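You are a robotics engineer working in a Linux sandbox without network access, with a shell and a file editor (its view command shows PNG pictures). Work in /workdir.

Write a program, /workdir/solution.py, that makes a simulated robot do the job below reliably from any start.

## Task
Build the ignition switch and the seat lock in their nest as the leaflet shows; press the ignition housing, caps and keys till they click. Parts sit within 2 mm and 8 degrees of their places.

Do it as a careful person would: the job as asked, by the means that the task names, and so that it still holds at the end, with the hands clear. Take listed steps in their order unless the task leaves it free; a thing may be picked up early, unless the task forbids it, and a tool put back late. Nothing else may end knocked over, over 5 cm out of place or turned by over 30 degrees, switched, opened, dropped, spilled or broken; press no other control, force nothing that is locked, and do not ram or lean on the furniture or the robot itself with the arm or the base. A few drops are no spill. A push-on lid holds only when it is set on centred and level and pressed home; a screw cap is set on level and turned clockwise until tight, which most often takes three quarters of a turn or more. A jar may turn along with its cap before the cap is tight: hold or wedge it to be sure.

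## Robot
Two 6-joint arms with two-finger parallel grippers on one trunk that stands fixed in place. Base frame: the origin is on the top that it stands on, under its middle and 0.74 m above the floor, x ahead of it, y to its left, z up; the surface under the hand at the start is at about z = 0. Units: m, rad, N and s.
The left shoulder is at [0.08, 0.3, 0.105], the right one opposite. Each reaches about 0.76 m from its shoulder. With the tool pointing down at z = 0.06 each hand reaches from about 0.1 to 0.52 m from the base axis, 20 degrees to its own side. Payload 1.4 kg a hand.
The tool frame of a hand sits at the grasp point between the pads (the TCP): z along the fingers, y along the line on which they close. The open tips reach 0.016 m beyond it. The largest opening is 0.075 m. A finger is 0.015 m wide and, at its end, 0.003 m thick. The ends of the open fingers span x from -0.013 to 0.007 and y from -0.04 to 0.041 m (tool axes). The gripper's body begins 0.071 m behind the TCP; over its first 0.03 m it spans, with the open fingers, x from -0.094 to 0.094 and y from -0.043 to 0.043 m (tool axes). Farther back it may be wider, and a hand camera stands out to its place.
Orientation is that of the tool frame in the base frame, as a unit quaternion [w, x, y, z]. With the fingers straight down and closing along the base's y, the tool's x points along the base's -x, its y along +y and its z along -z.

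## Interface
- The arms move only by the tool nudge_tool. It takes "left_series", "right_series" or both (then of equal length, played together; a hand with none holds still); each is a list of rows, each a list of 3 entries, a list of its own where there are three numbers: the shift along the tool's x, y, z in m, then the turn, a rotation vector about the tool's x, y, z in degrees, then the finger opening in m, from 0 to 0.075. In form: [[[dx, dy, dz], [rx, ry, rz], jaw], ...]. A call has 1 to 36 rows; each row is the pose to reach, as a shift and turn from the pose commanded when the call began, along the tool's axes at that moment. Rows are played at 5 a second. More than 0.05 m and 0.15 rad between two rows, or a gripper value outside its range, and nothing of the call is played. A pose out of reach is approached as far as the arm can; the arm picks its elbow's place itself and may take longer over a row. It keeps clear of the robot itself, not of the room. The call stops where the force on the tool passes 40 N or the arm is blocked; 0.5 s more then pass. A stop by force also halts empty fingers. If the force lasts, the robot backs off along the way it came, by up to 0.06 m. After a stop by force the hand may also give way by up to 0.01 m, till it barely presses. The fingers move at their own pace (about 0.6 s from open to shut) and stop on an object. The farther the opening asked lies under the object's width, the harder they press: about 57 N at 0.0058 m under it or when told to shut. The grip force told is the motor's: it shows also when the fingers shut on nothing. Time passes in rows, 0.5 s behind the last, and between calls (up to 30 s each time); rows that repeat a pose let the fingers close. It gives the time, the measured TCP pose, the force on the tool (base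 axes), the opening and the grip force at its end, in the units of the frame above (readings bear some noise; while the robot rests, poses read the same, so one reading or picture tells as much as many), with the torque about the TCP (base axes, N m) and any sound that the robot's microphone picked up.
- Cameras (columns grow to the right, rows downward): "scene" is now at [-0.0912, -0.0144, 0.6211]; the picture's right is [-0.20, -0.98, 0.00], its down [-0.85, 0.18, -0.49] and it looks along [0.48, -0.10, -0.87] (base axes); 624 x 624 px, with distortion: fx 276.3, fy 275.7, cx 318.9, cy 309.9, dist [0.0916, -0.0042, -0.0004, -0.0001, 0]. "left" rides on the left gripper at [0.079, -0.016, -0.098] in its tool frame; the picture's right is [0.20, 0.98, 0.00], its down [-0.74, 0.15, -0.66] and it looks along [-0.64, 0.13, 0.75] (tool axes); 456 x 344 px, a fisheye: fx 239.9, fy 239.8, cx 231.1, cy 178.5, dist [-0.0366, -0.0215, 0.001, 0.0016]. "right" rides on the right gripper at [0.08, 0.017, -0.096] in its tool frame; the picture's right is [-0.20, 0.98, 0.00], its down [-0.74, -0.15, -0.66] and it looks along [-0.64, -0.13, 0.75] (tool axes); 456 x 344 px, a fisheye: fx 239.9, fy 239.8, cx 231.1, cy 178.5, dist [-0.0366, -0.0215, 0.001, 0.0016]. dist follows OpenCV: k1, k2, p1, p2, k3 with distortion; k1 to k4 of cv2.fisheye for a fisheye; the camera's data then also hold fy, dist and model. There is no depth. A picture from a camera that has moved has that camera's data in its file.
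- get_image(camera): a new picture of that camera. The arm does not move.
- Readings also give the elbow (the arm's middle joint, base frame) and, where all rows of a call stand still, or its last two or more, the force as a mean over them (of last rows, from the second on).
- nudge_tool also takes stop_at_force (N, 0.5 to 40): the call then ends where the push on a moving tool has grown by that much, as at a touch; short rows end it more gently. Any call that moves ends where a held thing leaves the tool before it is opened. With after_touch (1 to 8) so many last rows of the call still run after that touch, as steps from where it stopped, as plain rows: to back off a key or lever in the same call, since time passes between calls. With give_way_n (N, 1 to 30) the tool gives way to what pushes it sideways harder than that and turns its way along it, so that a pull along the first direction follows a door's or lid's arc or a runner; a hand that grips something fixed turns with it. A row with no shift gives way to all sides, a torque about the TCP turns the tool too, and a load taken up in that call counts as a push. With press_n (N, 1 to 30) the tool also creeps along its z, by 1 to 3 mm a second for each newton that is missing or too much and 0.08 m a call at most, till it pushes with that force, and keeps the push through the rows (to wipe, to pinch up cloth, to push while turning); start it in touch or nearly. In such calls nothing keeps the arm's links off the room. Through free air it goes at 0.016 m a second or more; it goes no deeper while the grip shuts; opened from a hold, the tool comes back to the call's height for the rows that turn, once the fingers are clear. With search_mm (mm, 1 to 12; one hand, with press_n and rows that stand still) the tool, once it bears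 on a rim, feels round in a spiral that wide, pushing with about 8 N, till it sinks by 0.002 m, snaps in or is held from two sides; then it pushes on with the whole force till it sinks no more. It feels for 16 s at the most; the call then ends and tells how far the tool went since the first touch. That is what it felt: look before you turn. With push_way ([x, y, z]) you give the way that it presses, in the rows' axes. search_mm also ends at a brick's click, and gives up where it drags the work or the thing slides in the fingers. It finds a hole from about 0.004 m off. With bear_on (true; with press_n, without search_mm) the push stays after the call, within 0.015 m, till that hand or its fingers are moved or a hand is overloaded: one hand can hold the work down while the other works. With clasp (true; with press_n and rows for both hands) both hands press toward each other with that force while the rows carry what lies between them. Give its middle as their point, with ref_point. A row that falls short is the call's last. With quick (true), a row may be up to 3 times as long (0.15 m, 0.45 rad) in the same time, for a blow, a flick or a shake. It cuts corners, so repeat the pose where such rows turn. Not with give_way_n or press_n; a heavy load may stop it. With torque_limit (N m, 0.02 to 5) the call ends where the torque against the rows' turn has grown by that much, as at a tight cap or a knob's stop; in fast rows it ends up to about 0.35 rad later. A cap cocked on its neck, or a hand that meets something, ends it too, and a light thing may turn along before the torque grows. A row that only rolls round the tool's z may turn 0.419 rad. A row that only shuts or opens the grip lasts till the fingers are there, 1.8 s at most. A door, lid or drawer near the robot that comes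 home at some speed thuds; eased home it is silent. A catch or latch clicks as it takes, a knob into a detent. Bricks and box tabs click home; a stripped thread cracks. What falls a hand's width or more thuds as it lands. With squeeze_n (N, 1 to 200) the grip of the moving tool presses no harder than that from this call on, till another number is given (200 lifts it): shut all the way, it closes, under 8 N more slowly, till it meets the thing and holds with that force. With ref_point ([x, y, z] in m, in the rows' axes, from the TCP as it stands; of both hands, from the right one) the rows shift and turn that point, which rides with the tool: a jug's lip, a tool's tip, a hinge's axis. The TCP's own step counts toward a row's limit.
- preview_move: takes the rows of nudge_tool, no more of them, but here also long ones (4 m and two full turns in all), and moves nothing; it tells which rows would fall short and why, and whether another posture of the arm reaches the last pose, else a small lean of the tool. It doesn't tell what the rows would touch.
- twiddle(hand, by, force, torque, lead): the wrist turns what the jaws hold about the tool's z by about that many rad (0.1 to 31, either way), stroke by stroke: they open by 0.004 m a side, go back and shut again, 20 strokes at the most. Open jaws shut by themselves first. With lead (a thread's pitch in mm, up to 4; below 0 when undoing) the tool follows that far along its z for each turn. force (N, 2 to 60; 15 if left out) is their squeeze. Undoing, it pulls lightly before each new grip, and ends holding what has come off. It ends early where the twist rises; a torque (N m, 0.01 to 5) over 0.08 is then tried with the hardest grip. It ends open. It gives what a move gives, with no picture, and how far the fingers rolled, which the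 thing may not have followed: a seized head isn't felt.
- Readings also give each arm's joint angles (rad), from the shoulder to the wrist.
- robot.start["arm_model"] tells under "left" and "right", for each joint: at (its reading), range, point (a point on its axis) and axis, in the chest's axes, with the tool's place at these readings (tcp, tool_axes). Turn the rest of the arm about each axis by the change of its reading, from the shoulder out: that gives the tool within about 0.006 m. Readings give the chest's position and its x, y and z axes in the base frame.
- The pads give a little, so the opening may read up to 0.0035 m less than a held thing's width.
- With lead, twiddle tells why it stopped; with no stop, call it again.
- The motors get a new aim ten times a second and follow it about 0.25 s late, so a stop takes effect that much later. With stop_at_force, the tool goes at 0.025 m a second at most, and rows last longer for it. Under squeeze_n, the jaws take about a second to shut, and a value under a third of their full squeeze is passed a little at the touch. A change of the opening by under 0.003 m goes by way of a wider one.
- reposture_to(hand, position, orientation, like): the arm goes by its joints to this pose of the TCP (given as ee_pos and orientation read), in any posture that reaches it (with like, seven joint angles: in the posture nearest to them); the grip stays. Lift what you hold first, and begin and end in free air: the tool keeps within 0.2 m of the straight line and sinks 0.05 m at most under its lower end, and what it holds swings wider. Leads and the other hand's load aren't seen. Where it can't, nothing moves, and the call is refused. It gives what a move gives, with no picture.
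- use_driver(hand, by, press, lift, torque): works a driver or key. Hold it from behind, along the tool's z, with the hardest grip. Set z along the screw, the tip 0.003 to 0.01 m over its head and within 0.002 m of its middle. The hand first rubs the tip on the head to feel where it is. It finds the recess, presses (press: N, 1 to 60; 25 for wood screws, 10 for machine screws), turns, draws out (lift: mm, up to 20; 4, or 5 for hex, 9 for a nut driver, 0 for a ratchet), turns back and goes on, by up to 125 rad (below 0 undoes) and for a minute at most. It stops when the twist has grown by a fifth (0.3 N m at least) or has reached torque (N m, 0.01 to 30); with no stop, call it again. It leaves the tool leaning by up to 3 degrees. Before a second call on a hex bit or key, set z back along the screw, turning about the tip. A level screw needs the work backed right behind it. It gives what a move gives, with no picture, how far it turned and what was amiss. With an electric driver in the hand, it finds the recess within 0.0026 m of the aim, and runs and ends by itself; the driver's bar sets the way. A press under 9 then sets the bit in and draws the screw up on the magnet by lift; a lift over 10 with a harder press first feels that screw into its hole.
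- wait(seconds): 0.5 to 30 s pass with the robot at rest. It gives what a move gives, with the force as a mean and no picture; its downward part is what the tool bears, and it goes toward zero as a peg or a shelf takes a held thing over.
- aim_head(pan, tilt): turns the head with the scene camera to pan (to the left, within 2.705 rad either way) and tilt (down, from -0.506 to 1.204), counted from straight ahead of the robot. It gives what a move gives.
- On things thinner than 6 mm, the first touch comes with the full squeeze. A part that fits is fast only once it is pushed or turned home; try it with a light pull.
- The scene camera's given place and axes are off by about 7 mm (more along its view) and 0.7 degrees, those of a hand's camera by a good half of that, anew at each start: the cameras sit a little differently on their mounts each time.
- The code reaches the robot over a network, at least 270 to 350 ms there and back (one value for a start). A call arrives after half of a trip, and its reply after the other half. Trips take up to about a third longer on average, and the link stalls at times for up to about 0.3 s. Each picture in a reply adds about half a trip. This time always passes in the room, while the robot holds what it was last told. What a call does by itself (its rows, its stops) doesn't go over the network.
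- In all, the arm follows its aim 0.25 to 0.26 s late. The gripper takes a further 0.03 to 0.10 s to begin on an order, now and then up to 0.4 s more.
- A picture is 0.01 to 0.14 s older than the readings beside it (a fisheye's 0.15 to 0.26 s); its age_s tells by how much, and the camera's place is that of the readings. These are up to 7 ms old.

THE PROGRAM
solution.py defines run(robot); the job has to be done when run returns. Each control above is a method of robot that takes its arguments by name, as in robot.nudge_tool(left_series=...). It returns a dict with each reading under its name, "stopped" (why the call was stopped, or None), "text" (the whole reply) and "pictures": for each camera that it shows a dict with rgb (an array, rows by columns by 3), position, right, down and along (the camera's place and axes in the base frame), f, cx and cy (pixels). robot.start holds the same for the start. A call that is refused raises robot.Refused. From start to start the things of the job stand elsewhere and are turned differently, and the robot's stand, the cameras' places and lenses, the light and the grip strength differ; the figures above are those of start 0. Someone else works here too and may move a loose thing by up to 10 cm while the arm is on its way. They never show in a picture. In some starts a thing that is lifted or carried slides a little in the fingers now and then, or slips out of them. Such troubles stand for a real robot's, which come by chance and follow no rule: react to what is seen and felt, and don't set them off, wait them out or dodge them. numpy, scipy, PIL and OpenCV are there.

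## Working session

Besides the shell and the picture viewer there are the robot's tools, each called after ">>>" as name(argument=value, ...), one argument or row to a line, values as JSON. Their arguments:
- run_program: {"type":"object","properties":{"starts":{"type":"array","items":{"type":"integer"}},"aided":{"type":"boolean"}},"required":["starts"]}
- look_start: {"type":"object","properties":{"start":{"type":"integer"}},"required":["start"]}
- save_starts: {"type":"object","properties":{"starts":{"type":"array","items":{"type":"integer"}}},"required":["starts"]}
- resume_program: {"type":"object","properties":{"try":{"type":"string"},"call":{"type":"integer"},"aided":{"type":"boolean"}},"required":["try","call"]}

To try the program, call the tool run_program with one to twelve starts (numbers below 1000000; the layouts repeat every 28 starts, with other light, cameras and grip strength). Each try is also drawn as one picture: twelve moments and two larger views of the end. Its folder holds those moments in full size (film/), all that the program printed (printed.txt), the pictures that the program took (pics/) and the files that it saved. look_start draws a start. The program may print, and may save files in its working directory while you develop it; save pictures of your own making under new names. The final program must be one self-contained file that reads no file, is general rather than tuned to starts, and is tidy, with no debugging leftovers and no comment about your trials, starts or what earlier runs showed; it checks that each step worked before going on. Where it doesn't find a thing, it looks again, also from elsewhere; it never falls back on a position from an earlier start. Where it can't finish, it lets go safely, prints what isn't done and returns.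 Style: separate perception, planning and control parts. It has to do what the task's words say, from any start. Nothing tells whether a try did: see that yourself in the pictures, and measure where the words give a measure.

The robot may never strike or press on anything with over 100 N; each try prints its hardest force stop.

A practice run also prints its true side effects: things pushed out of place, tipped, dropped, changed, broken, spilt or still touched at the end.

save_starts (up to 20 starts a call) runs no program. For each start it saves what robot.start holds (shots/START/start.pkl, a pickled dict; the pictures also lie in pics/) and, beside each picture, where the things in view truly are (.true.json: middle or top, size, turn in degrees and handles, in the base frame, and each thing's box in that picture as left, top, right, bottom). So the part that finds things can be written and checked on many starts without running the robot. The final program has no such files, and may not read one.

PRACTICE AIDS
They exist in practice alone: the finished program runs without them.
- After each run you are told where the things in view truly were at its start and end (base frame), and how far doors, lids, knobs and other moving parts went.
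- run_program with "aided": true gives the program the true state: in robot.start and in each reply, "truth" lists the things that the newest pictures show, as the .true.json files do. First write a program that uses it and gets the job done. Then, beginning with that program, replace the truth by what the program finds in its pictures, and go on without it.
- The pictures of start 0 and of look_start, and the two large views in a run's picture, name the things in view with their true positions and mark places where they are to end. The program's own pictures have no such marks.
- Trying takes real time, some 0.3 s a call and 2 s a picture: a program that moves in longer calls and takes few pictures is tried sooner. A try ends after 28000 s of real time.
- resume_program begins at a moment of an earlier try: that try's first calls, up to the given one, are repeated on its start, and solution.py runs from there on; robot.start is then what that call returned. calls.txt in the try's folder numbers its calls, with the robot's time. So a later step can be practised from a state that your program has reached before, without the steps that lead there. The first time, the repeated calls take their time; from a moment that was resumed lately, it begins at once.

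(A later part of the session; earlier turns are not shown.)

```bash
cd /workdir; cat src/i_control.py src/j_job.py
```

```text
# ======================================================================== control: the robot

class Trouble(Exception):
    """A step did not go as it should."""


class Arm:
    """Moves one tool to poses in the world, making up for the friction in its joints."""

    BAND = np.array([4.5, 11, 11, 8, 7, 7.5]) * 1e-3    # how far a joint trails its aim
    PLAY = 0.003                                        # the turn that takes up a joint's play
    ROW = np.array([35 * MM, 0.12])                     # the longest step between two rows

    def __init__(self, rig, chain):
        self.rig, self.calibration, self.chain, self.hand = rig, rig.calibration, chain, chain.hand
        self.stance = Stance(self.hand, chain.read(rig.reply), np.zeros(6))
        self.rest = self.stance.joints
        self.commanded = read_pose(rig.reply, self.hand)
        self.trim = np.zeros(6)
        self.jaw = min(self.opening, WIDE_OPEN)

    @property
    def pose(self):
        return self.calibration.tool(self.stance)

    @property
    def foot(self):
        return apply(self.calibration.footing(self.hand), self.chain.points[0]) * (1, 1, 0)

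    @property
    def opening(self):
        return max(0.0, self.rig.reply[f"{self.hand}_opening"])

    @property
    def resting(self):
        return np.abs(self.stance.joints - self.rest).max() < 0.05

    def poses_at(self, rows):
        return self.calibration.footing(self.hand) @ self.chain.pose(rows + self.calibration.joint_errors(self.stance))

    def hulls(self, joints, margin=0):
        return [apply(self.calibration.stand, hull) for hull in self.chain.hulls(joints, margin)]

    def joints_for(self, pose):
        joints = self.calibration.joints_for(pose, self.stance)
        if not np.isfinite(joints).all():
            raise Trouble(f"the {self.hand} arm cannot reach its aim")
        return joints

    def rows(self, waypoints, pace=1.0):
        """Joint angles that lead straight from each waypoint to the next, and linger there."""
        rows = []
        for start, goal in zip(waypoints, waypoints[1:]):
            poses = self.chain.pose(np.linspace(start, goal, 7))
            steps = np.array([untwist(inverse(a) @ b) for a, b in zip(poses, poses[1:])])
            length = (6 * np.linalg.norm(steps.reshape(-1, 2, 3), axis=2) / self.ROW).max() / pace
            if length > 0.01:
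                rows += list(np.linspace(start, goal, int(length) + 2)[1:]) + [goal]
        return rows or waypoints[-1:]

    def note(self, reply):
        joints = self.chain.read(reply)
        sides = np.clip(self.stance.sides + (joints - self.stance.joints) / self.PLAY, -1, 1)
        self.stance = Stance(self.hand, joints, sides)

    def play(self, aims, jaw=None, **options):
        """Sends the tool through poses of the base frame.  Only a call that presses may be stopped."""
        self.jaw = self.jaw if jaw is None else min(jaw, WIDE_OPEN)
        aims = [pose for a, b in zip([self.commanded] + aims, aims) for pose in between(a, b, 45 * MM, 0.14)]
        for first in range(0, len(aims), 36):
            batch = aims[first:first + 36]
            steps = [untwist(inverse(self.commanded) @ aim) for aim in batch]
            rows = [[list(step[:3]), list(step[3:] / DEG), self.jaw] for step in steps]
            reply = self.rig.call("nudge_tool", **{f"{self.hand}_series": rows}, **options)
            self.commanded = batch[-1]
            short = any("out of reach" in name for name in reply)
            if reply["stopped"] or short:
                self.commanded, self.trim = read_pose(reply, self.hand), np.zeros(6)
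                if "press_n" not in options:
                    raise Trouble(reply["stopped"] or f"the {self.hand} arm fell short")
        return reply

    def follow(self, path, jaw=None):
        """Goes through rows of joint angles, each joint's aim running ahead by its friction."""
        aim = self.chain.solve(self.commanded)
        aim = np.where(np.isfinite(aim), aim, self.stance.joints) - self.trim
        last, sides, aims = self.stance.joints.copy(), self.stance.sides.copy(), []
        for joints in path:
            moving = np.abs(joints - last) > 0.0015
            aim = np.where(moving, joints + np.sign(joints - last) * self.BAND, aim)
            sides = np.where(moving, np.clip(sides + (joints - last) / self.PLAY, -1, 1), sides)
            last = np.where(moving, joints, last)
            aims.append(self.chain.pose(np.clip(aim + self.trim, self.chain.low, self.chain.high)))
        self.play(aims, jaw)
        self.stance = self.stance._replace(sides=sides)

    def line(self, pose, step):
        """Goes straight to a pose, by this much a row."""
        path = [self.joints_for(stop) for stop in between(self.pose, pose, step, self.ROW[1])]
        self.follow(path + path[-1:])

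    def rise(self, height):
        """Goes straight up by the height, or as far as the arm reaches."""
        for share in (1, 0.8, 0.6, 0.4, 0.2):
            goal = shift(z=height * share) @ self.pose
            joints = self.calibration.joints_for(goal, self.stance)
            if ((joints > self.chain.low) & (joints < self.chain.high)).all() and joints[2] > 0.3:
                return self.line(goal, 12 * MM)

    def miss(self, pose, point):
        """How far the tool is from a pose, judged at one of its points; height and turn count less."""
        offset = apply(self.pose, point) - apply(pose, point)
        askew = np.linalg.norm(rotvec(self.pose[:3, :3].T @ pose[:3, :3]))
        return max(np.linalg.norm(offset * (1, 1, 0.5)), askew / 25)

    def settle(self, pose, point, tolerance, tries):
        """Comes down to a pose from just above it, until it misses by less than the tolerance."""
        for _ in range(tries):
            goal = self.joints_for(pose)
            back = self.joints_for(shift(z=8 * MM) @ pose) - goal
            back[[0, 4, 5]] = 0
            back = np.where(back < 0, -1, 1) * np.maximum(np.abs(back), 0.008)
            self.follow(self.rows([self.stance.joints, goal + back]) + [goal + back / 2, goal, goal])
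            self.trim += 0.5 * np.clip(goal - self.stance.joints, -0.02, 0.02)
            if self.miss(pose, point) < tolerance:
                break

    def press(self, force, rows, **options):
        """Presses straight down."""
        down = self.commanded[:3, :3].T @ self.calibration.footing(self.hand)[:3, :3].T @ -Z
        self.play([self.commanded] * rows, press_n=force, push_way=list(down), **options)

    def relax(self):
        """Takes the aim back to where the tool is, so that it no longer presses."""
        reply = self.rig.reply
        self.rig.call("reposture_to", hand=self.hand, position=list(reply[f"{self.hand}_ee_pos"]),
                      orientation=list(reply[f"{self.hand}_orientation"]), like=list(reply[f"{self.hand}_joint angles"]))
        self.commanded, self.trim = read_pose(reply, self.hand), np.zeros(6)

    def set_jaw(self, opening):
        self.play([self.commanded] * 2, opening)


class Rig:
    """The robot: its latest readings, its arms and its cameras."""

    def __init__(self, robot):
        self.robot, self.reply = robot, robot.start
        chains = {hand: Chain(robot.start, hand) for hand in HANDS}
        mounts = {hand: inverse(read_pose(robot.start, hand)) @ View(robot.start["pictures"][hand]).pose for hand in HANDS}
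        self.calibration = Calibration(chains, mounts, np.eye(4))
        self.arms = [Arm(self, chains[hand]) for hand in HANDS]
        self.clicks = 0

    def call(self, name, **arguments):
        try:
            self.reply = getattr(self.robot, name)(**arguments)
        except self.robot.Refused as refusal:
            raise Trouble(f"{name} was refused: {refusal}") from refusal
        self.clicks += "snap" in (self.reply.get("heard") or "")
        for arm in self.arms:
            arm.note(self.reply)
        return self.reply

    def picture(self, camera):
        return self.robot.get_image(camera=camera)["pictures"][camera]

    def hulls(self, but=None):
        """What of the robot may show in a picture."""
        arms = [hull for arm in self.arms if arm is not but for hull in arm.hulls(arm.stance.joints, 15)]
        return mounting(self.calibration, 12) + arms

    def scene_view(self, picture):
        view = View(picture)
        view.pose, view.robot = self.calibration.stand @ view.pose, self.hulls()
        return view

    def hand_view(self, arm):
        view = View(self.picture(arm.hand))
        view.stance, view.opening = arm.stance, arm.opening
        self.calibration.place(view)
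        view.robot = self.hulls(but=arm) + hulls_of(view.fingers)
        return view


# ======================================================================== control: the job

class Builder:
    """Finds the parts and builds them in, one step after the other."""

    ATTEMPTS = 8
    HEAD_AIMS = [(0, 1.05), (0.4, 1.0), (-0.4, 1.0), (0, 0.8)]

    def __init__(self, robot):
        self.rig = Rig(robot)
        self.bench = None
        self.load = None
        self.shunned = []       # tool poses that have been of no use in this step
        self.last_place = np.zeros(2)

    def planner(self, but=None):
        return Planner(self.bench, self.rig.arms, self.shunned, but)

    # ---- moving about

    def travel(self, arm, pose, opening=None):
        path = self.planner().path(arm, pose, arm.opening if opening is None else opening, self.load)
        self.shunned.append(pose)
        if path is None:
            raise Trouble(f"the {arm.hand} arm has no clear way")
        arm.follow(path, opening)
        self.shunned.pop()

    def move(self, arm, pose, opening=None):
        """Only one arm is out at a time."""
        for other in self.rig.arms:
            if other is not arm and not other.resting:
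                self.park(other)
        self.travel(arm, pose, opening)
        self.last_place = pose[:2, 3]

    def park(self, arm):
        pose = self.planner().rest_pose(arm)
        if pose is None:
            raise Trouble(f"the {arm.hand} arm has no place to rest")
        self.travel(arm, pose)
        arm.rest = arm.stance.joints

    def park_both(self):
        for arm in self.rig.arms:
            if not arm.resting:
                self.park(arm)

    # ---- finding things

    def scene_pictures(self):
        yield self.rig.robot.start["pictures"]["scene"]
        for pan, tilt in self.HEAD_AIMS:
            self.rig.call("aim_head", pan=pan, tilt=tilt)
            yield self.rig.picture("scene")

    def prepare(self):
        """Finds the nest, surveys the bench, and calibrates both arms on the nest."""
        for picture in self.scene_pictures():
            nest = Bench.find_nest(self.rig.scene_view(picture))
            if nest is not None:
                break
        else:
            raise Trouble("the nest is not to be seen")
        self.rig.calibration.stand = inverse(nest)
        self.bench = Bench(self.rig.calibration)
        self.bench.survey(self.rig.scene_view(picture))
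        for arm in self.rig.arms:
            self.park(arm)
        self.bench.survey(self.rig.scene_view(self.rig.picture("scene")))
        for arm in self.rig.arms:
            self.calibrate(arm)

    def calibrate(self, arm):
        sightings = 0
        for _ in range(2):
            for pose in self.planner().calibration_poses(arm):
                self.move(arm, pose, WIDE_OPEN)
                view = self.rig.hand_view(arm)
                self.bench.sight_fingers(view)
                sightings += self.bench.sight_fixture(view, "nest")
            if sightings >= 4:
                return
        raise Trouble(f"the {arm.hand} camera does not make out the nest")

    def look_at(self, spot):
        """Shows a spot to a hand camera, each time from elsewhere."""
        found = self.planner().viewpoint(spot)
        if found is None:
            self.bench.dismiss(spot)
            return
        arm, pose = found
        self.move(arm, pose, WIDE_OPEN)
        self.shunned.append(pose)
        view = self.rig.hand_view(arm)
        if any(spot is other for other in self.bench.spots):
            self.bench.examine(view, spot)
        self.bench.look_round(view, spot)

    def search(self, kind, hint):
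        """Looks ever more widely, pausing after each look."""
        yield
        self.look_at(hint)
        yield
        for fallen in (False, True):
            self.park_both()
            self.bench.blanks.clear()
            if fallen:
                self.bench.dropped.add(kind)
            self.bench.survey(self.rig.scene_view(self.rig.picture("scene")))
            yield
        spots = np.array(list(product(*(np.arange(low + 0.08, high, 0.15) for low, high in self.bench.edges.T))))
        self.bench.blanks.clear()
        for spot in sorted(spots, key=lambda spot: np.linalg.norm(spot - hint)):
            self.look_at(spot)
            yield

    def find(self, kind):
        """The known parts of a kind, once all odd spots are examined."""
        for _ in self.search(kind, self.bench.last_seen):
            while (spot := self.bench.next_spot(self.last_place)) is not None:
                self.look_at(spot)
            parts = self.bench.parts_of(kind)
            if parts:
                return parts
        raise Lost(f"no {kind} is to be seen")

    # ---- handling a part

    def approach(self, step):
        """Brings a hand over a part that it has just seen there; the part and the move."""
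        seen = None
        for _ in range(6):
            parts = self.find(step.kind)
            parts = [part for part in parts if part.fixture == "nest"] or parts
            move, part = min(((Route(self.planner(but=part), step).pick(part), part) for part in parts),
                             key=lambda pair: pair[0].cost)
            if move.arm is None:
                self.bench.forget(part)
                raise Trouble(f"no grip on the {step.kind} can be reached")
            hover = shift(z=HOVER) @ part.pose @ move.grips.poses[move.index]
            if part is seen and move.arm.miss(hover, np.zeros(3)) < 12 * MM:
                return part, move
            self.move(move.arm, hover, move.grips.width + SLACK + 6 * MM)
            seen = self.bench.review(self.rig.hand_view(move.arm), part)
        raise Trouble(f"the {step.kind} keeps changing its place")

    def pick(self, step):
        part, (_, arm, grips, index, _) = self.approach(step)
        grip, tips = grips.poses[index], np.array([0, 0, 16 * MM])
        arm.set_jaw(grips.width + SLACK)
        top = apply(part.pose, part.body.shape.corners)[:, 2].max()
        above = shift(z=max(top - apply(part.pose @ grip, tips)[2], 0) + 7 * MM)
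        for _ in range(3):
            arm.settle(above @ part.pose @ grip, tips, 1.2 * MM, 2)
            if not self.bench.pinpoint(self.rig.hand_view(arm), part):
                raise Trouble(f"the {step.kind} is no longer there")
            if arm.miss(above @ part.pose @ grip, tips) < 2.5 * MM:
                break
        aim = part.pose @ grip
        self.shunned.append(aim)
        arm.line(aim, 8 * MM)
        if arm.pose[2, 3] > aim[2, 3] + 4 * MM:
            raise Trouble(f"the fingers met something on their way to the {step.kind}")
        held = inverse(arm.pose) @ part.pose
        held = shift(y=-apply(held, apply(grip, tips))[1]) @ held
        arm.set_jaw(0)
        if abs(arm.opening + MM - grips.width) > 3.2 * MM:
            arm.set_jaw(max(arm.opening, grips.width) + SLACK)
            raise Trouble(f"the grip on the {step.kind} has the wrong width")
        self.shunned.pop()
        self.bench.parts.remove(part)
        self.load = Load(arm, step.kind, grips.width, held, held)
        arm.rise(HOVER - 5 * MM)
        self.watch_load()

    def has_load(self):
        """Whether the part is still in the hand; if it has fallen, that is noted."""
        if self.load and self.load.arm.opening < min(self.load.width * 0.5, self.load.width - 3 * MM):
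            self.bench.expect(self.load.kind, self.load.arm.pose[:2, 3])
            self.load = None
        return self.load is not None

    def watch_load(self, over_nest=False):
        """Sees how the part sits in the hand."""
        if not self.has_load():
            raise Trouble("the part has slipped out")
        view = self.rig.hand_view(self.load.arm)
        if over_nest:
            self.bench.sight_fixture(view, "nest", [Body(SHAPES[self.load.kind], view.tool @ self.load.held)])
        self.load = self.bench.in_hand(view, self.load)

    def tool_at(self, place, height):
        """The tool's pose that has the part at this height over a place."""
        return shift(z=height) @ place.pose @ inverse(self.load.held)

    def gap(self, place):
        return (self.load.arm.pose @ self.load.held)[2, 3] - place.pose[2, 3]

    def align(self, step):
        """Brings the part to just above a place, until a look shows that it is there."""
        arm, place = self.load.arm, None
        for looks in range(6):
            if place is None or arm.miss(self.tool_at(place, place.depth + 8 * MM), self.load.held[:3, 3]) > 6 * MM:
                place = Route(self.planner(), step).put(self.load)
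                if place is None:
                    raise Trouble(f"the {step.kind} cannot be put down as it is held")
                self.move(arm, self.tool_at(place, place.depth + 14 * MM))
            else:
                arm.settle(self.tool_at(place, place.depth + 2.5 * MM), self.load.held[:3, 3], 0.6 * MM, 3)
            self.watch_load(place.in_nest)
            if arm.miss(self.tool_at(place, place.depth + 2.5 * MM), self.load.held[:3, 3]) < (1 + 0.25 * looks) * MM:
                break
        return place

    def lower(self, place):
        """Lowers the part as far as it goes freely; whether it got there."""
        for height in sorted({max(place.depth - 7.5 * MM, -MM), -MM}, reverse=True):
            self.load.arm.line(self.tool_at(place, height), 5 * MM)
            if self.gap(place) > height + 3.5 * MM:
                return False
        return True

    def insert(self, step, place):
        """Puts the part in, feeling for the way where it has to; whether it went home."""
        arm, clicks = self.load.arm, self.rig.clicks
        if not step.clicks and self.lower(place):
            return True
        arm.press(12, 2, search_mm=4)
        if step.clicks and self.rig.clicks == clicks and self.has_load() and self.gap(place) < place.depth - 2.5 * MM:
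            arm.press(18, 8)
        arm.relax()
        if step.clicks:
            return self.rig.clicks > clicks
        return self.has_load() and self.gap(place) < 3 * MM

    def release(self):
        """Lets the part go and leaves it; where it was let go."""
        (arm, _, width, _, held), self.load = self.load, None
        pose = arm.pose @ held
        arm.set_jaw(width + SLACK)
        arm.rise(HOVER)
        return pose

    def put(self, step):
        """Takes the part home, or to a stopover; whether it is home."""
        arm, place = self.load.arm, self.align(step)
        if not place.in_nest:
            self.lower(place)
            self.bench.expect(step.kind, apply(self.release(), SHAPES[step.kind].middle)[:2])
            return False
        if not self.insert(step, place):
            raise Trouble(f"the {step.name} does not go home")
        self.release()
        expected = frame(place.pose[:3, :3], step.home[:3, 3])
        return self.judge(step, self.bench.in_nest(self.rig.hand_view(arm), step.kind, expected))

    def judge(self, step, fit):
        """Whether the part is seen to be home; if not, the bench learns where it is."""
        height = fit.pose[2, 3] - step.home[2, 3]
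        askew = abs(wrap(heading(fit.pose[:, 0]), 2 * np.pi / SYMMETRY[step.kind]))
        if step.clicks:
            return True
        if fit.likeness < 0.35:
            self.bench.expect(step.kind, step.home[:2, 3])
        elif height < 1.2 * MM or (height < 2.8 * MM and askew < 6 * DEG):
            return True
        else:
            self.bench.add_part(step.kind, shift(z=max(0, 3 * MM - height)) @ fit.pose, "nest")
        return False

    def back_off(self):
        self.has_load()
        for arm in self.rig.arms:
            if arm.pose[2, 3] < 0.1:
                arm.rise(HOVER)

    def build(self, step):
        self.shunned.clear()
        for _ in range(self.ATTEMPTS):
            try:
                if not self.has_load():
                    self.pick(step)
                if self.put(step):
                    self.bench.add_built(step.kind, step.home)
                    return
            except Lost:
                raise
            except Trouble as trouble:
                print(f"{step.name}: {trouble}; trying again")
                self.back_off()
        raise Trouble(f"the {step.name} could not be built in")


class Lost(Trouble):
    """A part is nowhere to be seen."""


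def run(robot):
    builder, steps = Builder(robot), list(STEPS)
    try:
        builder.prepare()
        while steps:
            builder.build(steps[0])
            steps.pop(0)
    except Trouble as trouble:
        print(f"Stopped: {trouble}.  Not done: {', '.join(step.name for step in steps)}.")
    builder.park_both()
```

```bash
cd /workdir; cat dev/w.py dev/mods.py dev/snaps.py dev/ed.py dev/q6.py dev/p1.py; ls runs | tail -30; du -sh runs; df -h . | tail -1; nproc
```

```text
# dev wrapper: logs, perception snapshots and checkpoints round the real program
from y import *
import mods,rec,traceback,os,copy as _copy
from rec import Rec
_dbg=None
def log(*a):
    global _dbg
    if _dbg is None: _dbg=open('dbg.txt','w') if '/runs/' in os.getcwd() else sys.stdout
    builtins.print(*a,file=_dbg,flush=True)
rec.print=log
def both(*a): log('!!',*a)
mods.print=both
G=type('G',(),dict(robot=None,nest=None,B=None,snap=None))
def clock(): return G.B.rig.reply.get('clock',0)
def vs(kind,pose,anykind=False):
    "estimate against the truth: middle xyz mm, yaw, true tilt"
    T=[t for t in (G.robot.truth or []) if t['name'] in KIND and (anykind or KIND[t['name']]==kind)]
    if not T or G.nest is None: return ''
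    c=apply(pose,SHAPES[kind].middle); t=min(T,key=lambda t:np.linalg.norm(apply(G.nest,np.array(t['centre']))-c)); e=(c-apply(G.nest,np.array(t['centre'])))/MM
    y=wrap(heading(pose[:,0])/DEG-t['yaw']-90,360/SYMMETRY[kind])
    return '{%serr %s yaw %.0f tilt %.0f/%s}'%('' if KIND[t['name']]==kind else 'IS '+KIND[t['name']]+' ',e.round(1),y,tilt_of(pose)/DEG,t['tilt'])
def meta(v): return dict(n=v.n,stance=v.stance,opening=v.opening,robot=v.robot)
def snap(name,bench,view,args):
    args=[a._replace(arm=None) if isinstance(a,Load) else a for a in args]
    if G.snap: G.snap.write(pickle.dumps((name,bench,meta(view),args,G.robot.truth,G.nest))); G.snap.flush()
def wrapm(cls,name,after=None,before=None):
    f=getattr(cls,name)
    def g(s,*a,**k):
        try: before and before(s,*a,**k)
        except Exception as e: log('HOOK',name,repr(e))
        r=f(s,*a,**k)
        try: after and after(r,s,*a,**k)
        except Exception as e: log('HOOK',name,repr(e))
        return r
    setattr(cls,name,g)
def _n(r,s,*a): r.n=G.robot.n
wrapm(Rig,'hand_view',_n)
for nm in ('examine','pinpoint','in_hand','in_nest','look_round'): wrapm(Bench,nm,before=lambda s,v,*a,nm=nm:snap(nm,s,v,a))
_fp=mods.fit_pose
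def fp(*a,**k): G.fit=_fp(*a,**k); G.likes=(getattr(G,'likes',[])+[round(float(G.fit.likeness),2)])[-6:]; return G.fit
mods.fit_pose=fp
_cl=mods.classify
def cl(*a): G.m=_cl(*a); return G.m
mods.classify=cl
top=lambda m:' '.join('%s %.2f'%(k[:6],v.score) for k,v in sorted(m.items(),key=lambda kv:-kv[1].score)[:3])
wrapm(Bench,'examine',lambda r,s,v,sp:log('  examine #%d'%v.n,(sp/MM).round(),'d %.0f'%(np.linalg.norm(v.eye[:2]-sp)/MM),top(G.m),vs(r.kind,r.pose,True) if r else 'BLANK'))
wrapm(Bench,'pinpoint',lambda r,s,v,p:log('  pinpoint #%d'%v.n,r,G.likes[-1],vs(p.kind,p.pose)))
def true_held(k,v,pose):
    T=[t for t in (G.robot.truth or []) if t['name'] in KIND and KIND[t['name']]==k]
    if not T or G.nest is None: return ''
    c=min((apply(G.nest,np.array(t['centre'])) for t in T),key=lambda c:np.linalg.norm(c-pose[:3,3])); return (apply(inverse(v.tool),c)/MM).round(1)
def _ih(r,s,v,l):
    h,k=l.held,l.kind; z=shift(z=HOLDS[k][0].z*MM)
    log('  in hand #%d'%v.n,G.likes[-2:],'SLID' if r.taken is not l.taken else '',(adjoint(frame(h[:3,:3]))@untwist(inverse(h@z)@r.held@z)/U).round(1),vs(k,v.tool@r.held),'T',true_held(k,v,v.tool@r.held))
wrapm(Bench,'in_hand',_ih)
wrapm(Bench,'in_nest',lambda r,s,v,k,p:log('  in nest #%d'%v.n,'%.2f vis %.2f'%(r.likeness,r.visible),(untwist(inverse(G.step.home)@r.pose)/U).round(1),vs(k,r.pose)))
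wrapm(Bench,'sight_fixture',lambda r,s,v,n,*a:log('  sight',n,r,G.likes[-1],(untwist(inverse(s.fixtures[n].pose)@G.fit.pose)/U).round(1)))
wrapm(Bench,'survey',lambda r,s,v:log('survey',list(s.fixtures),len(s.cartons),(np.array(s.spots)/MM).round().astype(int).tolist()))
wrapm(Builder,'look_at',before=lambda s,sp:log(' look at',(sp/MM).round(),'%.0fs'%clock()))
wrapm(Builder,'approach',lambda r,s,st:log(' grip',r[1].arm.hand,'cost %.1f lean %.0f'%(r[1].cost,tilt_of(r[0].pose@r[1].grips.poses[r[1].index]@DOWN)/DEG),'' if r[1].place.in_nest else 'STOPOVER','%.0fs'%clock()))
wrapm(Builder,'watch_load',before=lambda s,*a:log('  opening %.1f'%(s.load.arm.opening/MM)) if len(a)==0 else None)
def where(s,p): return (untwist(inverse(p.pose)@s.load.arm.pose@s.load.held)/U).round(1) if s.load else None
wrapm(Builder,'align',lambda r,s,st:log(' aligned',where(s,r),'%.0fs'%clock()))
wrapm(Builder,'judge',lambda r,s,*a:None if r else log('!! judged not home'))
wrapm(Builder,'lower',lambda r,s,p:log('  lowered',r,where(s,p)))
wrapm(Builder,'insert',lambda r,s,st,p:log(' inserted',r,where(s,p),'%.0fs'%clock()))
def check(s,tag):
    r=s.rig.robot; s.rig.robot=None; reply=s.rig.reply; s.rig.reply={k:v for k,v in reply.items() if k!='pictures'}
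    pickle.dump((s,G.nest,r.n),open('c%d.pkl'%r.n,'wb')); s.rig.robot=r; s.rig.reply=reply; log('==',tag,'call',r.n,'%.0fs'%clock())
def _b(s,st): G.step=st; check(s,st.name)
wrapm(Builder,'build',before=_b)
def _init(r,s,robot): G.B=s
wrapm(Builder,'__init__',_init)
def begin(robot):
    G.robot=Rec(robot); G.snap=open('snap.pk','wb'); return G.robot
def run(robot):
    robot=begin(robot); T=robot.truth
    if T:
        key=max([t['centre'] for t in T if t['name']=='scooter key'],key=lambda c:c[1]); G.nest=inverse(shift(key[0]-.035,key[1]+.229,0))
    try: mods.run(robot)
    except Exception as e: log(traceback.format_exc()); builtins.print('CRASH',repr(e)[:100])
    log('END %.0fs'%clock())
def restore(robot,f):
    B,G.nest,n=pickle.load(open(f,'rb')); robot=begin(robot); B.rig.robot=robot; robot.n=n; G.B=B; return B
# loads src modules into one namespace
import glob,os
def text(upto='z'): return ''.join(open(f).read() for f in sorted(glob.glob('/workdir/src/*.py')) if os.path.basename(f)[0]<=upto)
for _f in sorted(glob.glob('/workdir/src/*.py')): exec(compile(open(_f).read(),_f,'exec'))
np.set_printoptions(precision=2,suppress=True,linewidth=190)
cv2.setNumThreads(1)
from y import *
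import rec,cam,glob,os
from geom import overlay
def snaps(run,names=None):
    L=rec.read(run)
    off=0
    with open(f'/workdir/runs/{run}/snap.pk','rb') as f:
        while True:
            try: name,bench,m,args,truth,nest=pickle.load(f)
            except Exception: return
            if names and name not in names: continue
            v=View(L[m['n']-off][2]['pictures'][m['stance'].hand]); v.__dict__.update(m); bench.calibration.place(v); v.run=run
            v.truth=[(KIND[t['name']],nest@axis_of(t),t['tilt'],apply(nest,np.array(t['centre']))) for t in (truth or []) if t['name'] in KIND]
            yield name,bench,v,args
def runs(pat): return sorted(os.path.basename(r) for r in glob.glob('/workdir/runs/'+pat) if os.path.exists(r+'/snap.pk'))
def show_fit(v,shape,pose,hiding,backdrop,across=80,size=230):
    step=max(.6,v.size_of(Body(shape,pose))/across); f=Fitter(Patch(v,apply(pose,shape.corners),7*step,step,hiding),backdrop); f.explain(shape,pose)
    R=np.zeros_like(f.actual); R[f.used]=f.residual; M=np.zeros_like(R); M[f.used]=f.actual[f.used]-f.residual
    g=lambda a:cv2.resize(np.clip(128+a[...,0]*500,0,255).astype(np.uint8),(size*a.shape[1]//max(a.shape),size*a.shape[0]//max(a.shape)),interpolation=cv2.INTER_NEAREST)
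    pad=lambda a:np.dstack([np.pad(a,((0,size-a.shape[0]),(0,size-a.shape[1])))]*3)
    return [overlay(v,shape,pose,size)]+[pad(g(a)) for a in (f.actual,M,R)],f.likeness
def sub(f,a,b):
    f='/workdir/src/'+f; s=open(f).read(); assert s.count(a)==1,(f,a,s.count(a)); open(f,'w').write(s.replace(a,b))
from snaps import *
def calls(run,a,b):
    L=rec.read(run); print(run)
    for n in range(a,min(b+1,len(L))):
        nm,kw,r=L[n]
        if nm=='get_image': continue
        h=kw.get('hand') or ('left' if 'left_series' in kw else 'right')
        print(' ',n,'%.0fs'%r['clock'],nm[:5],len(kw.get(h+'_series',[])),'jaw %.1f'%(kw[h+'_series'][-1][2]*1e3) if h+'_series' in kw else '',(np.array(r[h+'_ee_pos'])*1e3).round(),'open %.1f'%(r[h+'_opening']*1e3),r[h+'_grasp_force'],r[h+'_force'],(r['stopped'] or '')[:50],r.get('heard',''))
if __name__=='__main__': calls(sys.argv[1],int(sys.argv[2]),int(sys.argv[3]))
# offline planner test on saved starts with true part poses
from y import *
import sc,sys,time
class R:
    Refused=KeyError
def world(s):
    r=R(); r.start=sc.start(s); B=Builder(r); rig=B.rig; pic=r.start['pictures']['scene']
    nest=Bench.find_nest(rig.scene_view(pic)); rig.calibration.stand=inverse(nest); B.bench=b=Bench(rig.calibration); b.survey(rig.scene_view(pic))
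    Nt=sc.nest_true(s); ns=len(b.spots)
    for t in sc.things(s):
        if t['name'] in KIND and KIND[t['name']]!='key': b.add_part(KIND[t['name']],inverse(Nt)@axis_of(t),None)
    b.spots=[]
    return B,b,ns
def jump(arm,q): arm.stance=arm.stance._replace(joints=q)
if __name__=='__main__':
  for s in map(int,sys.argv[1:]):
    t0=time.time(); B,b,ns=world(s); out=[]
    for a in B.rig.arms:
        P=B.planner(); p=P.rest_pose(a); path=P.path(a,p,.075); jump(a,path[-1]); a.rest=path[-1]; out.append('%.0f/%d'%(path[-1][0]/DEG,len(path)))
    out.append('cal %s'%[len(list(B.planner().calibration_poses(a))) for a in B.rig.arms])
    out.append('view %s'%''.join('.' if B.planner().viewpoint(p.spot) else 'X' for p in b.parts))
    for st in STEPS:
        for it in range(3):
            ps=b.parts_of(st.kind)
            if not ps: out.append('none'); break
            m,part=min(((Route(B.planner(but=p),st).pick(p),p) for p in ps),key=lambda x:x[0].cost)
            if m.arm is None: out.append('XXX'); b.parts.remove(part); break
            g=m.grips.poses[m.index]; a=m.arm; lean=tilt_of(part.pose@g@DOWN)/DEG
            p1=B.planner().path(a,shift(z=HOVER)@part.pose@g,m.grips.width+SLACK); b.parts.remove(part)
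            if p1: jump(a,p1[-1])
            load=Load(a,st.kind,m.grips.width,inverse(g),inverse(g)); p2=B.planner().path(a,shift(z=m.place.depth+.014)@m.place.pose@g,m.grips.width,load)
            out.append('%s%.1f%s%s%s%s'%(a.hand[0],m.cost,'@%.0f'%lean if lean>3 else '','' if m.place.in_nest else 'S','' if p1 else '!1','' if p2 else '!2')); jump(a,a.rest)
            if m.place.in_nest: break
            b.add_part(st.kind,m.place.pose,None)
        b.add_built(st.kind,st.home)
    builtins.print(s,ns,len(b.cartons),*out,'%.0fs'%(time.time()-t0))
011_start7
012_start0
012_start12
012_start20
012_start4
013_start0
014_start0
014_start12
014_start14
014_start16
014_start17
014_start19
014_start20
014_start21
014_start23
014_start26
014_start27
014_start9
015_start0
015_start12
015_start14
015_start16
015_start17
015_start19
015_start20
015_start21
015_start23
015_start26
015_start27
015_start9
2.8G	runs
/dev/vda        252G  4.3G   77G   6% /
2
```

View /workdir/start0/pics/000_scene.png

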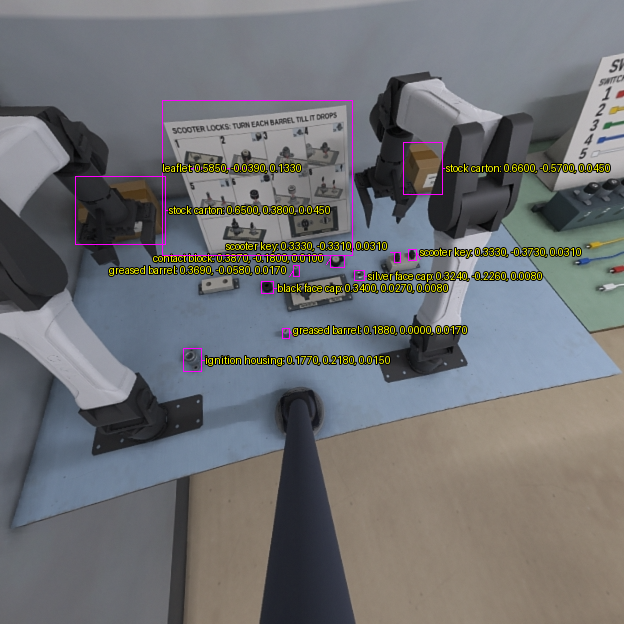

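```bash
cd /workdir; ls runs/015_start20 | head -30; grep -v 'sight' runs/015_start20/dbg.txt | cut -c1-170
```

```text
c100.pkl
c121.pkl
c140.pkl
c161.pkl
c201.pkl
c226.pkl
c24.pkl
c55.pkl
c75.pkl
calls.txt
dbg.txt
film
film.png
log.pk
pics
printed.txt
snap.pk
solution.py
survey ['nest', 'leaflet', 'barrel stand', 'key holder'] 0 [[73, -155], [125, 132], [-87, -45], [100, -42], [-5, 167], [-107, 7], [-95, 260], [-115, 232]]
survey ['nest', 'leaflet', 'barrel stand', 'key holder'] 2 [[125, 132], [73, -155], [-87, -45], [100, -42], [-5, 167], [-107, 7], [-100, 270]]
== contact block call 24 74s
 look at [100. -42.] 74s
  examine #26 [100. -42.] d 110 barrel 0.89 igniti 0.52 contac 0.47 {err [ 1.5 -0.5 -0.1] yaw 0 tilt 0/0}
  examine #26 [  73. -155.] d 102 black  0.64 contac 0.56 silver 0.33 {err [ 0.8 -0.6 -0.2] yaw 1 tilt 0/0}
 look at [-87. -45.] 79s
  examine #29 [-87. -45.] d 107 silver 0.80 contac 0.62 igniti 0.59 {err [-0.3  0.2 -0. ] yaw -0 tilt 0/0}
  examine #29 [-107.    7.] d 57 barrel 0.83 contac 0.43 igniti 0.27 {err [ 0.7 -0.5 -0.5] yaw -1 tilt 0/0}
 look at [ -5. 167.] 96s
  examine #31 [ -5. 167.] d 107 seat h 0.66 igniti 0.47 silver 0.28 {err [ 1.5 -0.9 -0.5] yaw 0 tilt 0/0}
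 look at [-100.  270.] 107s
  examine #33 [-100.  270.] d 107 igniti 0.70 silver 0.45 seat h 0.31 {err [ 1.9 -0.4 -0.3] yaw 1 tilt 0/0}
 look at [125. 132.] 114s
  examine #35 [125. 132.] d 105 contac 0.93 silver 0.69 barrel 0.41 {err [ 1.5 -0.5 -0.6] yaw -1 tilt 0/0}
  examine #37 [138. 133.] d 76 contac 0.90 silver 0.59 barrel 0.38 {err [ 1.7  0.4 -0.1] yaw -1 tilt 0/0}
 grip left cost 1.2 lean 0  130s
  pinpoint #41 True 0.84 {err [2.  0.6 0.1] yaw -0 tilt 0/0}
  opening 37.8
  in hand #45 [0.91, 0.92]  [-0.6  0.4 -0.2  0.1  0.6  0.5] {err [ 0.9 -0.2  0.3] yaw -0 tilt 1/0} T [-0.2 -0.3 13.5]
  in hand #47 [0.94, 0.92]  [ 0.1 -0.1 -0.  -0.1  0.1 -0.6] {err [ 0.2 -1.3 -1.4] yaw 0 tilt 0/0} T [ 1.7  0.1 11.8]
  in hand #51 [0.86, 0.87]  [-0.5  0.1  0.3  0.  -0.9  0.4] {err [ 0.8 -1.6 -1.9] yaw -0 tilt 1/1} T [ 1.5 -0.4 11.5]
 aligned [ 0.3 -0.8  6.6 -1.   0.1 -0.5] 158s
  lowered True [-0.3 -0.8  0.3 -0.3 -0.   0.4]
 inserted True [-0.3 -0.8  0.3 -0.3 -0.   0.4] 162s
  in nest #55 0.91 vis 1.00 [ 0.1  0.  -0.3  0.3  0.   1. ] {err [-0.4 -0.1 -0.8] yaw 0 tilt 0/0}
== ignition housing call 55 165s
  examine #57 [-103.  255.] d 77 igniti 0.80 seat h 0.46 silver 0.35 {err [ 0.9  1.4 -0.4] yaw -0 tilt 0/0}
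 grip left cost 0.4 lean 0  170s
  pinpoint #61 True 0.81 {err [ 1.4  1.4 -0.5] yaw -0 tilt 0/0}
  opening 26.4
  in hand #65 [0.82, 0.71]  [-0.3  0.   0.4 -0.   0.1  0.5] {err [ 0.9  0.6 -0. ] yaw -1 tilt 0/0} T [-0.  -0.9 10.6]
  in hand #67 [0.91, 0.66]  [ 0.1 -0.1 -0.1  0.1  0.3  0.4] {err [-0.1 -0.1  0.8] yaw -1 tilt 0/0} T [ 0.8 -0.  11.4]
  in hand #70 [0.94, 0.56]  [-0.1  0.1  0.1  0.  -0.2 -0.6] {err [ 0.1 -0.3  0.2] yaw -1 tilt 0/0} T [ 0.9  0.  10.8]
 aligned [-0.1  0.4 12.7  0.4  0.1  0.4] 195s
  [71 200s] stopped in row 2 (left hand): it sank and bears again, or is held from two sides; the commanded pose is now the measured one {'the left tool went since the fi
 inserted True [-0.1  0.1  0.8  0.5  0.2  0.4] 201s
  in nest #75 0.79 vis 1.00 [  -0.    -0.1    0.4    0.2   -0.1 -179.8] {err [-0.1 -0.1 -0.1] yaw -1 tilt 0/0}
== seat lock housing call 75 204s
  examine #78 [-10. 166.] d 99 seat h 0.73 silver 0.47 barrel 0.13 {err [-0.5 -1.1 -0.1] yaw -0 tilt 0/0}
 grip right cost 0.6 lean 10  218s
  pinpoint #82 True 0.63 {err [-0.8 -0.7  0.1] yaw -2 tilt 0/0}
  opening 22.6
  in hand #86 [0.61, 0.59]  [-1.8  0.5  0.2 -0.  -0.2  7.6] {err [-2.  -0.5 -0.2] yaw 1 tilt 1/1} T [-4.9 -3.1 13.6]
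  in hand #88 [0.82, 0.81]  [ 0.1 -0.  -0.1 -0.   0.1  0.5] {err [ 0.2 -0.2  0.2] yaw -0 tilt 0/0} T [-3.2 -1.6 13.6]
  in hand #92 [0.73, 0.71]  [ 1.3 -0.6  1.1  0.3  0.2  7.2] {err [-0.3 -0.6  0.5] yaw 0 tilt 1/2} T [-2.  -2.4 15.1]
  in hand #96 [0.73, 0.72]  [ 0.7 -0.2 -0.6  0.  -0.1  0.3] {err [-0.5 -0.6  2. ] yaw -0 tilt 0/2} T [-1.2 -2.9 15.9]
 aligned [ 0.5 -0.4 10.5  0.4 -0.1 -0.3] 253s
  lowered True [-0.7 -0.6  1.8  0.3  0.1 -0.2]
 inserted True [-0.7 -0.6  1.8  0.3  0.1 -0.2] 257s
  in nest #100 0.76 vis 1.00 [ 0.  -0.1  0.3  0.1 -0.1 -1.1] {err [-0.  -0.2 -0.2] yaw -1 tilt 0/0}
== ignition barrel call 100 260s
  examine #102 [-107.    5.] d 80 barrel 0.90 silver 0.26 black  0.12 {err [ 0.7 -0.4 -0.2] yaw -1 tilt 0/0}
 grip right cost 0.5 lean 0  265s
  pinpoint #106 True 0.91 {err [ 0.8  0.5 -0.1] yaw 1 tilt 0/0}
  opening 13.3
  in hand #110 [0.84, 0.84]  [-0.8  0.3  0.6 -0.4 -0.3  3. ] {err [ 0.9  0.7 -0.8] yaw -2 tilt 1/2} T [ 1.   1.  23.3]
  in hand #112 [0.88, 0.89]  [-0.1 -0.1  0.1  0.  -0.1  0. ] {err [ 1.4  0.2 -0. ] yaw -2 tilt 0/2} T [ 1.3  0.9 24.2]
  in hand #116 [0.85, 0.83]  [-0.  -0.   0.1  0.1  0.3 -1.5] {err [ 0.9  0.9 -0. ] yaw -0 tilt 0/2} T [ 1.2 -0.1 24.3]
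 aligned [-0.2 -0.1 25.  -0.2  0.1  1.6] 292s
  lowered True [ 0.2  0.6  0.5  0.2 -0.2 -0.4]
 inserted True [ 0.2  0.6  0.5  0.2 -0.2 -0.4] 298s
  in nest #121 0.97 vis 1.00 [-0.4  0.2 -1.5 -0.3 -0.2  0. ] {err [ 0.6  0.3 -1.5] yaw 0 tilt 0/0}
== seat lock barrel call 121 301s
  examine #123 [104. -44.] d 78 barrel 0.89 silver 0.33 black  0.06 {err [ 0.9 -0.9  0.6] yaw 0 tilt 0/0}
 grip right cost 0.7 lean 0  306s
  pinpoint #127 True 0.9 {err [ 0.9 -0.3  0.4] yaw -0 tilt 0/0}
  opening 13.4
  in hand #131 [0.88, 0.88]  [-1.3 -0.5 -0.4  0.2 -0.3 -1.5] {err [ 0.9  0.5 -0.3] yaw 2 tilt 0/0} T [-0.   0.2 23.8]
  in hand #133 [0.86, 0.86]  [-0.1  0.   0.   0.1 -0.  -0. ] {err [ 1.2 -0.7 -1.1] yaw 2 tilt 0/1} T [ 0.6 -0.2 23. ]
  in hand #135 [0.92, 0.91]  [-0.2 -0.1  0.1  0.1 -0.1  0. ] {err [ 0.8 -0.9 -0.9] yaw 2 tilt 0/1} T [ 0.1 -0.  23.3]
 aligned [ 0.2 -0.1 25.1  0.1 -0.  -0.1] 330s
  lowered True [-0.8 -0.2 -0.   0.1  0.1 -0.4]
 inserted True [-0.8 -0.2 -0.   0.1  0.1 -0.4] 336s
  in nest #140 0.93 vis 1.00 [ -0.   -0.1   0.2  -0.3   0.2 178.5] {err [-0.1 -0.1  0.2] yaw 1 tilt 0/0}
== black cap call 140 339s
  examine #142 [  72. -154.] d 79 black  0.64 silver 0.34 {err [ 0.5 -0.6 -0.2] yaw 1 tilt 0/0}
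 grip right cost 0.7 lean 0  344s
  pinpoint #146 True 0.75 {err [ 0.6 -0.3 -0.1] yaw 1 tilt 0/0}
  opening 27.1
  in hand #150 [0.92, 0.92]  [-0.3 -0.3 -0.2  0.1 -0.1  0. ] {err [-0.  -1.2  0.6] yaw 1 tilt 0/0} T [ 0.   0.8 13.1]
  in hand #152 [0.97, 0.97]  [-0.   0.  -0.   0.1  0.2  0. ] {err [ 1.3  0.1 -0.6] yaw 1 tilt 1/1} T [ 1.3  0.5 11.9]
  in hand #156 [0.98, 0.98]  [-0.1  0.   0.  -0.2  0.2 -0. ] {err [ 0.3  0.7 -0.8] yaw 1 tilt 0/1} T [ 1.  -0.6 11.8]
 aligned [-0.8  0.1 13.2 -0.1  0.4  0. ] 369s
  [157 376s] stopped in row 2 (right hand): it sank and bears again, or is held from two sides; the commanded pose is now the measured one {'the right tool went since the
 inserted True [-0.5  0.3 -0.5  0.8 -0.4  0.1] 377s
  in nest #161 0.96 vis 1.00 [-0.2  0.4 -0.1 -0.4 -0.3 30. ] {err [-0.2  0.4 -0.1] yaw 1 tilt 1/0}
== silver cap call 161 380s
  examine #163 [-90. -46.] d 81 silver 0.61 {err [-1.1 -0.7  0.1] yaw -0 tilt 0/0}
 grip right cost 0.7 lean 0  385s
  pinpoint #167 False 0.29 {err [-1.1 -0.7  0.1] yaw -0 tilt 0/0}
!! silver cap: the silver cap is no longer there; trying again
 look at [-91. -47.] 394s
  examine #170 [-91. -47.] d 111 silver 0.57 {err [-0.5  0.4 -1.1] yaw -0 tilt 0/0}
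  examine #172 [-90. -46.] d 81 silver 0.41 BLANK
 look at [-90. -46.] 399s
survey ['nest', 'leaflet', 'barrel stand', 'key holder'] 2 [[-87, -45]]
 look at [-87. -45.] 418s
  examine #179 [-87. -45.] d 110 silver 0.69 {err [-0.5 -0.7 -0.4] yaw -0 tilt 0/0}
  examine #182 [-91. -47.] d 79 silver 0.65 {err [-0.6 -1.8  0.8] yaw -0 tilt 0/0}
 grip right cost 0.8 lean 0  438s
  pinpoint #186 True 0.56 {err [-1.3 -1.   0.1] yaw -0 tilt 0/0}
  opening 22.9
  in hand #190 [0.6, 0.63]  [-0.4  0.1 -0.2 -0.  -0.2  0. ] {err [-1.3 -0.2  0.9] yaw -0 tilt 0/0} T [-1.3 -1.  13.6]
  in hand #192 [0.54, 0.56]  [-0.3  0.   0.2 -0.  -0.4  0. ] {err [-0.2 -0.6  0.4] yaw -0 tilt 0/0} T [-1.4  0.2 13.3]
  in hand #196 [0.55, 0.52]  [ 0.2  0.2 -0.1 -0.1  0.4 -0. ] {err [-0.1 -0.3  0.7] yaw -0 tilt 0/1} T [-0.9  0.4 13.5]
 aligned [-0.1 -0.4 12.2 -0.2  0.4 -0. ] 462s
  [197 470s] stopped in row 2 (right hand): it sank and bears again, or is held from two sides; the commanded pose is now the measured one {'the right tool went since the
 inserted True [-0.9 -0.3  0.6  0.7  0.3 -0.2] 471s
  in nest #201 0.61 vis 1.00 [-0.  -0.1  0.3  0.1 -0.2 -0. ] {err [-0.  -0.1  0.8] yaw -0 tilt 0/0}
== ignition key call 201 474s
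  pinpoint #203 True 0.35 {err [-0.4  1.9  0. ] yaw 0 tilt 0/0}
 grip right cost 0.3 lean 0  479s
  pinpoint #207 True 0.39 {err [-0.4  1.9  0. ] yaw 0 tilt 0/0}
  opening 5.5
  in hand #211 [0.9, 0.9]  [-0.9 -0.2 -0.1  0.  -1.1 -0.6] {err [0.7 1.  0.2] yaw 0 tilt 1/1} T [ 0.  -1.2 26.4]
  in hand #213 [0.86, 0.86]  [ 0.  -0.  -0.2  0.   0.5  0.1] {err [ 0.9  0.4 -0.9] yaw -0 tilt 1/1} T [ 0.5 -0.7 25.2]
  in hand #217 [0.88, 0.68]  [-0.6 -0.   0.2  0.   0.1 -1.8] {err [ 1.5 -0.1 -1. ] yaw 2 tilt 0/0} T [ 0.5 -0.3 25.3]
  in hand #221 [0.88, 0.71]  [-0.1  0.2  0.1 -0.  -0.7 -2.1] {err [ 1.9 -0.4 -1.3] yaw 4 tilt 1/0} T [ 0.6  0.3 25.2]
 aligned [ 0.2 -0.5 29.4 -0.2 -0.6  2. ] 511s
  [222 517s] stopped in row 2 (right hand): it sank and bears again, or is held from two sides; the commanded pose is now the measured one {'the right tool went since the
 inserted True [ 0.1  0.5 -1.4  1.1 -1.5  2. ] 518s
  in nest #226 0.80 vis 1.00 [-0.2  0.  -0.5 -0.1 -0.5  0.3] {err [ 0.6  0.1 -1.2] yaw 2 tilt 1/1}
== seat lock key call 226 522s
  pinpoint #228 True 0.48 {err [-1.1  0.1  0.2] yaw -0 tilt 0/0}
 grip right cost 0.3 lean 0  527s
  pinpoint #232 True 0.39 {err [-0.6 -0.1  0.2] yaw -0 tilt 0/0}
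  opening 5.3
  in hand #236 [0.93, 0.94]  [-0.8 -0.4 -0.3 -0.  -0.8  2.6] {err [ 0.2 -0.6  1.3] yaw -3 tilt 1/1} T [-0.   0.3 27.6]
  in hand #238 [0.21, 0.74] SLID [-1.   0.2  1.4  0.3 -7.3 -5.4] {err [ 3.3  0.3 -1.2] yaw 3 tilt 7/1} T [ 0.2 -0.3 26.4]
  in hand #240 [0.76, 0.85] SLID [ 0.1 -0.1  0.4  0.6  3.6 -1.5] {err [ 1.4 -0.7 -2.1] yaw 5 tilt 3/8} T [-0.3  0.3 26.2]
  in hand #244 [0.81, 0.92] SLID [ 0.9 -0.3 -1.3 -0.3  3.2  6.2] {err [0.5 0.2 0.3] yaw -2 tilt 3/5} T [ 0.1 -0.9 27. ]
  in hand #246 [0.74, 0.71]  [-0.  -0.4 -0.3 -0.1  0.3  4.4] {err [ 0.6 -0.3  0.1] yaw -6 tilt 0/1} T [ 0.4 -0.7 26.5]
  in hand #249 [0.73, 0.66]  [-0.2  0.1  0.1  0.1 -0.6 -1.2] {err [ 1.2 -0.4 -0.6] yaw -5 tilt 1/1} T [ 0.6 -0.4 25.9]
 aligned [ 0.4 -0.5 30.1 -0.1 -0.5  1.4] 562s
  [250 568s] stopped in row 2 (right hand): it sank and bears again, or is held from two sides; the commanded pose is now the measured one {'the right tool went since the
 inserted True [-0.4 -0.3  0.3  0.5 -0.8  1.4] 570s
  in nest #254 0.54 vis 1.00 [-0.3  0.5 -1.5 -1.  -1.   6.7] {err [ 0.3  0.9 -2.2] yaw 1 tilt 1/1}
END 579s
```

```bash
cd /workdir; cat dev/y.py; sed -n 1,80p dev/cam.py; grep -n "def overlay" -A22 dev/geom.py; cat dev/rec.py
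```

```text
# dev helpers on top of src
from mods import *
import pickle,json,builtins,sys,time
KIND={'contact block':'contact block','ignition housing':'ignition housing','seat lock housing':'seat housing','greased barrel':'barrel','black face cap':'black cap','silver face cap':'silver cap','scooter key':'key'}
U=np.repeat([MM,DEG],3)
DOWN=turn(Y,np.pi)
def axis_of(t):
    k=KIND[t['name']]; T=shift(*t['centre'][:2],t['foot_top_z'][0])@turn(Z,(t['yaw']+90)*DEG)
    return T@shift(x={'contact block':4.5*MM,'seat housing':-3*MM}.get(k,0))
import numpy as np, cv2, pickle
def project(pic,P,R=None,c=None):
    R=np.array([pic['right'],pic['down'],pic['along']]).T if R is None else R; c=pic['position'] if c is None else c
    X=(np.asarray(P,float)-c)@R; return proj_cam(pic,X)
def proj_cam(pic,X):
    k=pic['dist']; r=np.hypot(X[...,0],X[...,1])+1e-12
    if pic['model']=='fisheye':
        t=np.arctan2(r,X[...,2]); t2=t*t; s=t*(1+t2*(k[0]+t2*(k[1]+t2*(k[2]+t2*k[3]))))/r
        x,y=X[...,0]*s,X[...,1]*s
    else:
        a,b=X[...,0]/X[...,2],X[...,1]/X[...,2]; r2=a*a+b*b; s=1+r2*(k[0]+r2*(k[1]+r2*k[4]))
        x=a*s+2*k[2]*a*b+k[3]*(r2+2*a*a); y=b*s+k[2]*(r2+2*b*b)+2*k[3]*a*b
    return np.stack([pic['f']*x+pic['cx'],pic['fy']*y+pic['cy']],-1)
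def virtual(pic,T,half=0.03,n=400,up=(0,0,1)):
    """pinhole view aimed at T, upright"""
    c=pic['position']; z=np.array(T)-c; D=np.linalg.norm(z); z/=D; x=np.cross(z,up); x/=np.linalg.norm(x); y=np.cross(z,x)
    g=np.linspace(-half,half,n); u,v=np.meshgrid(g,g); P=np.array(T)+u[...,None]*x+v[...,None]*y
    uv=project(pic,P).astype(np.float32)
    return cv2.remap(pic['rgb'],uv[...,0],uv[...,1],cv2.INTER_CUBIC)
def gam(im,g=0.7): return (255*(im/255.)**g).astype(np.uint8)
def sheet(ims,cols,f='/tmp/a.png',labels=None):
    ims=[np.ascontiguousarray(i) for i in ims]
    if labels:
        for i,l in zip(ims,labels): cv2.putText(i,str(l),(3,14),0,.45,(255,255,0))
    while len(ims)%cols: ims.append(np.zeros_like(ims[0]))
    cv2.imwrite(f,np.vstack([np.hstack(ims[i:i+cols]) for i in range(0,len(ims),cols)])[...,::-1])
def pics(run):
    return [(r,k,p) for r in pickle.load(open(f'/workdir/runs/{run}/log.pkl','rb')) for k,p in r['pictures'].items()]
def ortho(pic,c,z,half=(.06,.11),res=.00025,R=None,pos=None,grid=0):
    xs=np.arange(half[0],-half[0],-res); ys=np.arange(half[1],-half[1],-res)
    X,Y=np.meshgrid(xs,ys,indexing='ij'); P=np.stack([X+c[0],Y+c[1],X*0+z],-1)
    uv=project(pic,P,R,pos).astype(np.float32); im=cv2.remap(pic['rgb'],uv[...,0],uv[...,1],cv2.INTER_CUBIC)
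    if grid:
        for v in np.arange(-20,21)*grid:
            i=int(round((half[0]-v)/res)); j=int(round((half[1]-v)/res)); col=(255,0,0) if v==0 else (255,255,0)
            if 0<=i<im.shape[0]: im[i,::4]=col
            if 0<=j<im.shape[1]: im[::4,j]=col
    return im
88:def overlay(v,shape,pose,size=300,both=False,pad=8):
89-    uv=v.pixels(apply(pose,shape.corners)); c=(uv.min(0)+uv.max(0))/2; h=np.ptp(uv,axis=0).max()/2+pad; g=np.linspace(-h,h,size); grid=np.dstack(np.meshgrid(g,g))+c
90-    im=cam.gam(np.clip(cv2.remap(v.rgb,grid.astype(np.float32),None,cv2.INTER_CUBIC),0,255),.75); d,f,t=shape.render(pose,v.eye,v.rays(grid).astype(np.float32))
91-    e=np.zeros(f.shape,bool); e[1:]|=f[1:]!=f[:-1]; e[:,1:]|=f[:,1:]!=f[:,:-1]; e&=(np.add.outer(np.arange(size),np.arange(size))%6<3); o=im.copy(); o[e]=(255,40,40)
92-    return np.vstack([im,o]) if both else o
# logging wrapper round the robot (dev only)
import pickle,time,builtins,numpy as np
class Rec:
    def __init__(s,robot):
        s.r=robot; s.start=robot.start; s.Refused=robot.Refused; s.log=[]; s.truth=robot.start.get('truth'); s.n=0; s.npic=0; s.f=open('log.pk','wb'); s.dump('start',{},robot.start)
    def dump(s,name,kw,r):
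        pickle.dump((name,kw,dict(r)),s.f); s.f.flush()
    def __getattr__(s,name):
        f=getattr(s.r,name)
        def g(**kw):
            r=f(**kw); s.n+=1; s.dump(name,kw,r)
            if r.get('truth'): s.truth=r['truth']
            known=('stopped','text','clock','pictures','truth','chest','head pan','taken','_ee_pos','_orientation','_force','_wrist_torque','_opening','_joint angles','_elbow','_mean force','joints allow','stops so far')
            extra={k:v for k,v in r.items() if not any(w in k for w in known)}
            if r['stopped'] or extra: print('  [%d %.0fs]'%(s.n,r.get('clock',0)),r['stopped'] or '',extra or '')
            return r
        return g
def read(run):
    out=[]
    with open(f'/workdir/runs/{run}/log.pk','rb') as f:
        while True:
            try: out.append(pickle.load(f))
            except Exception: return out
```

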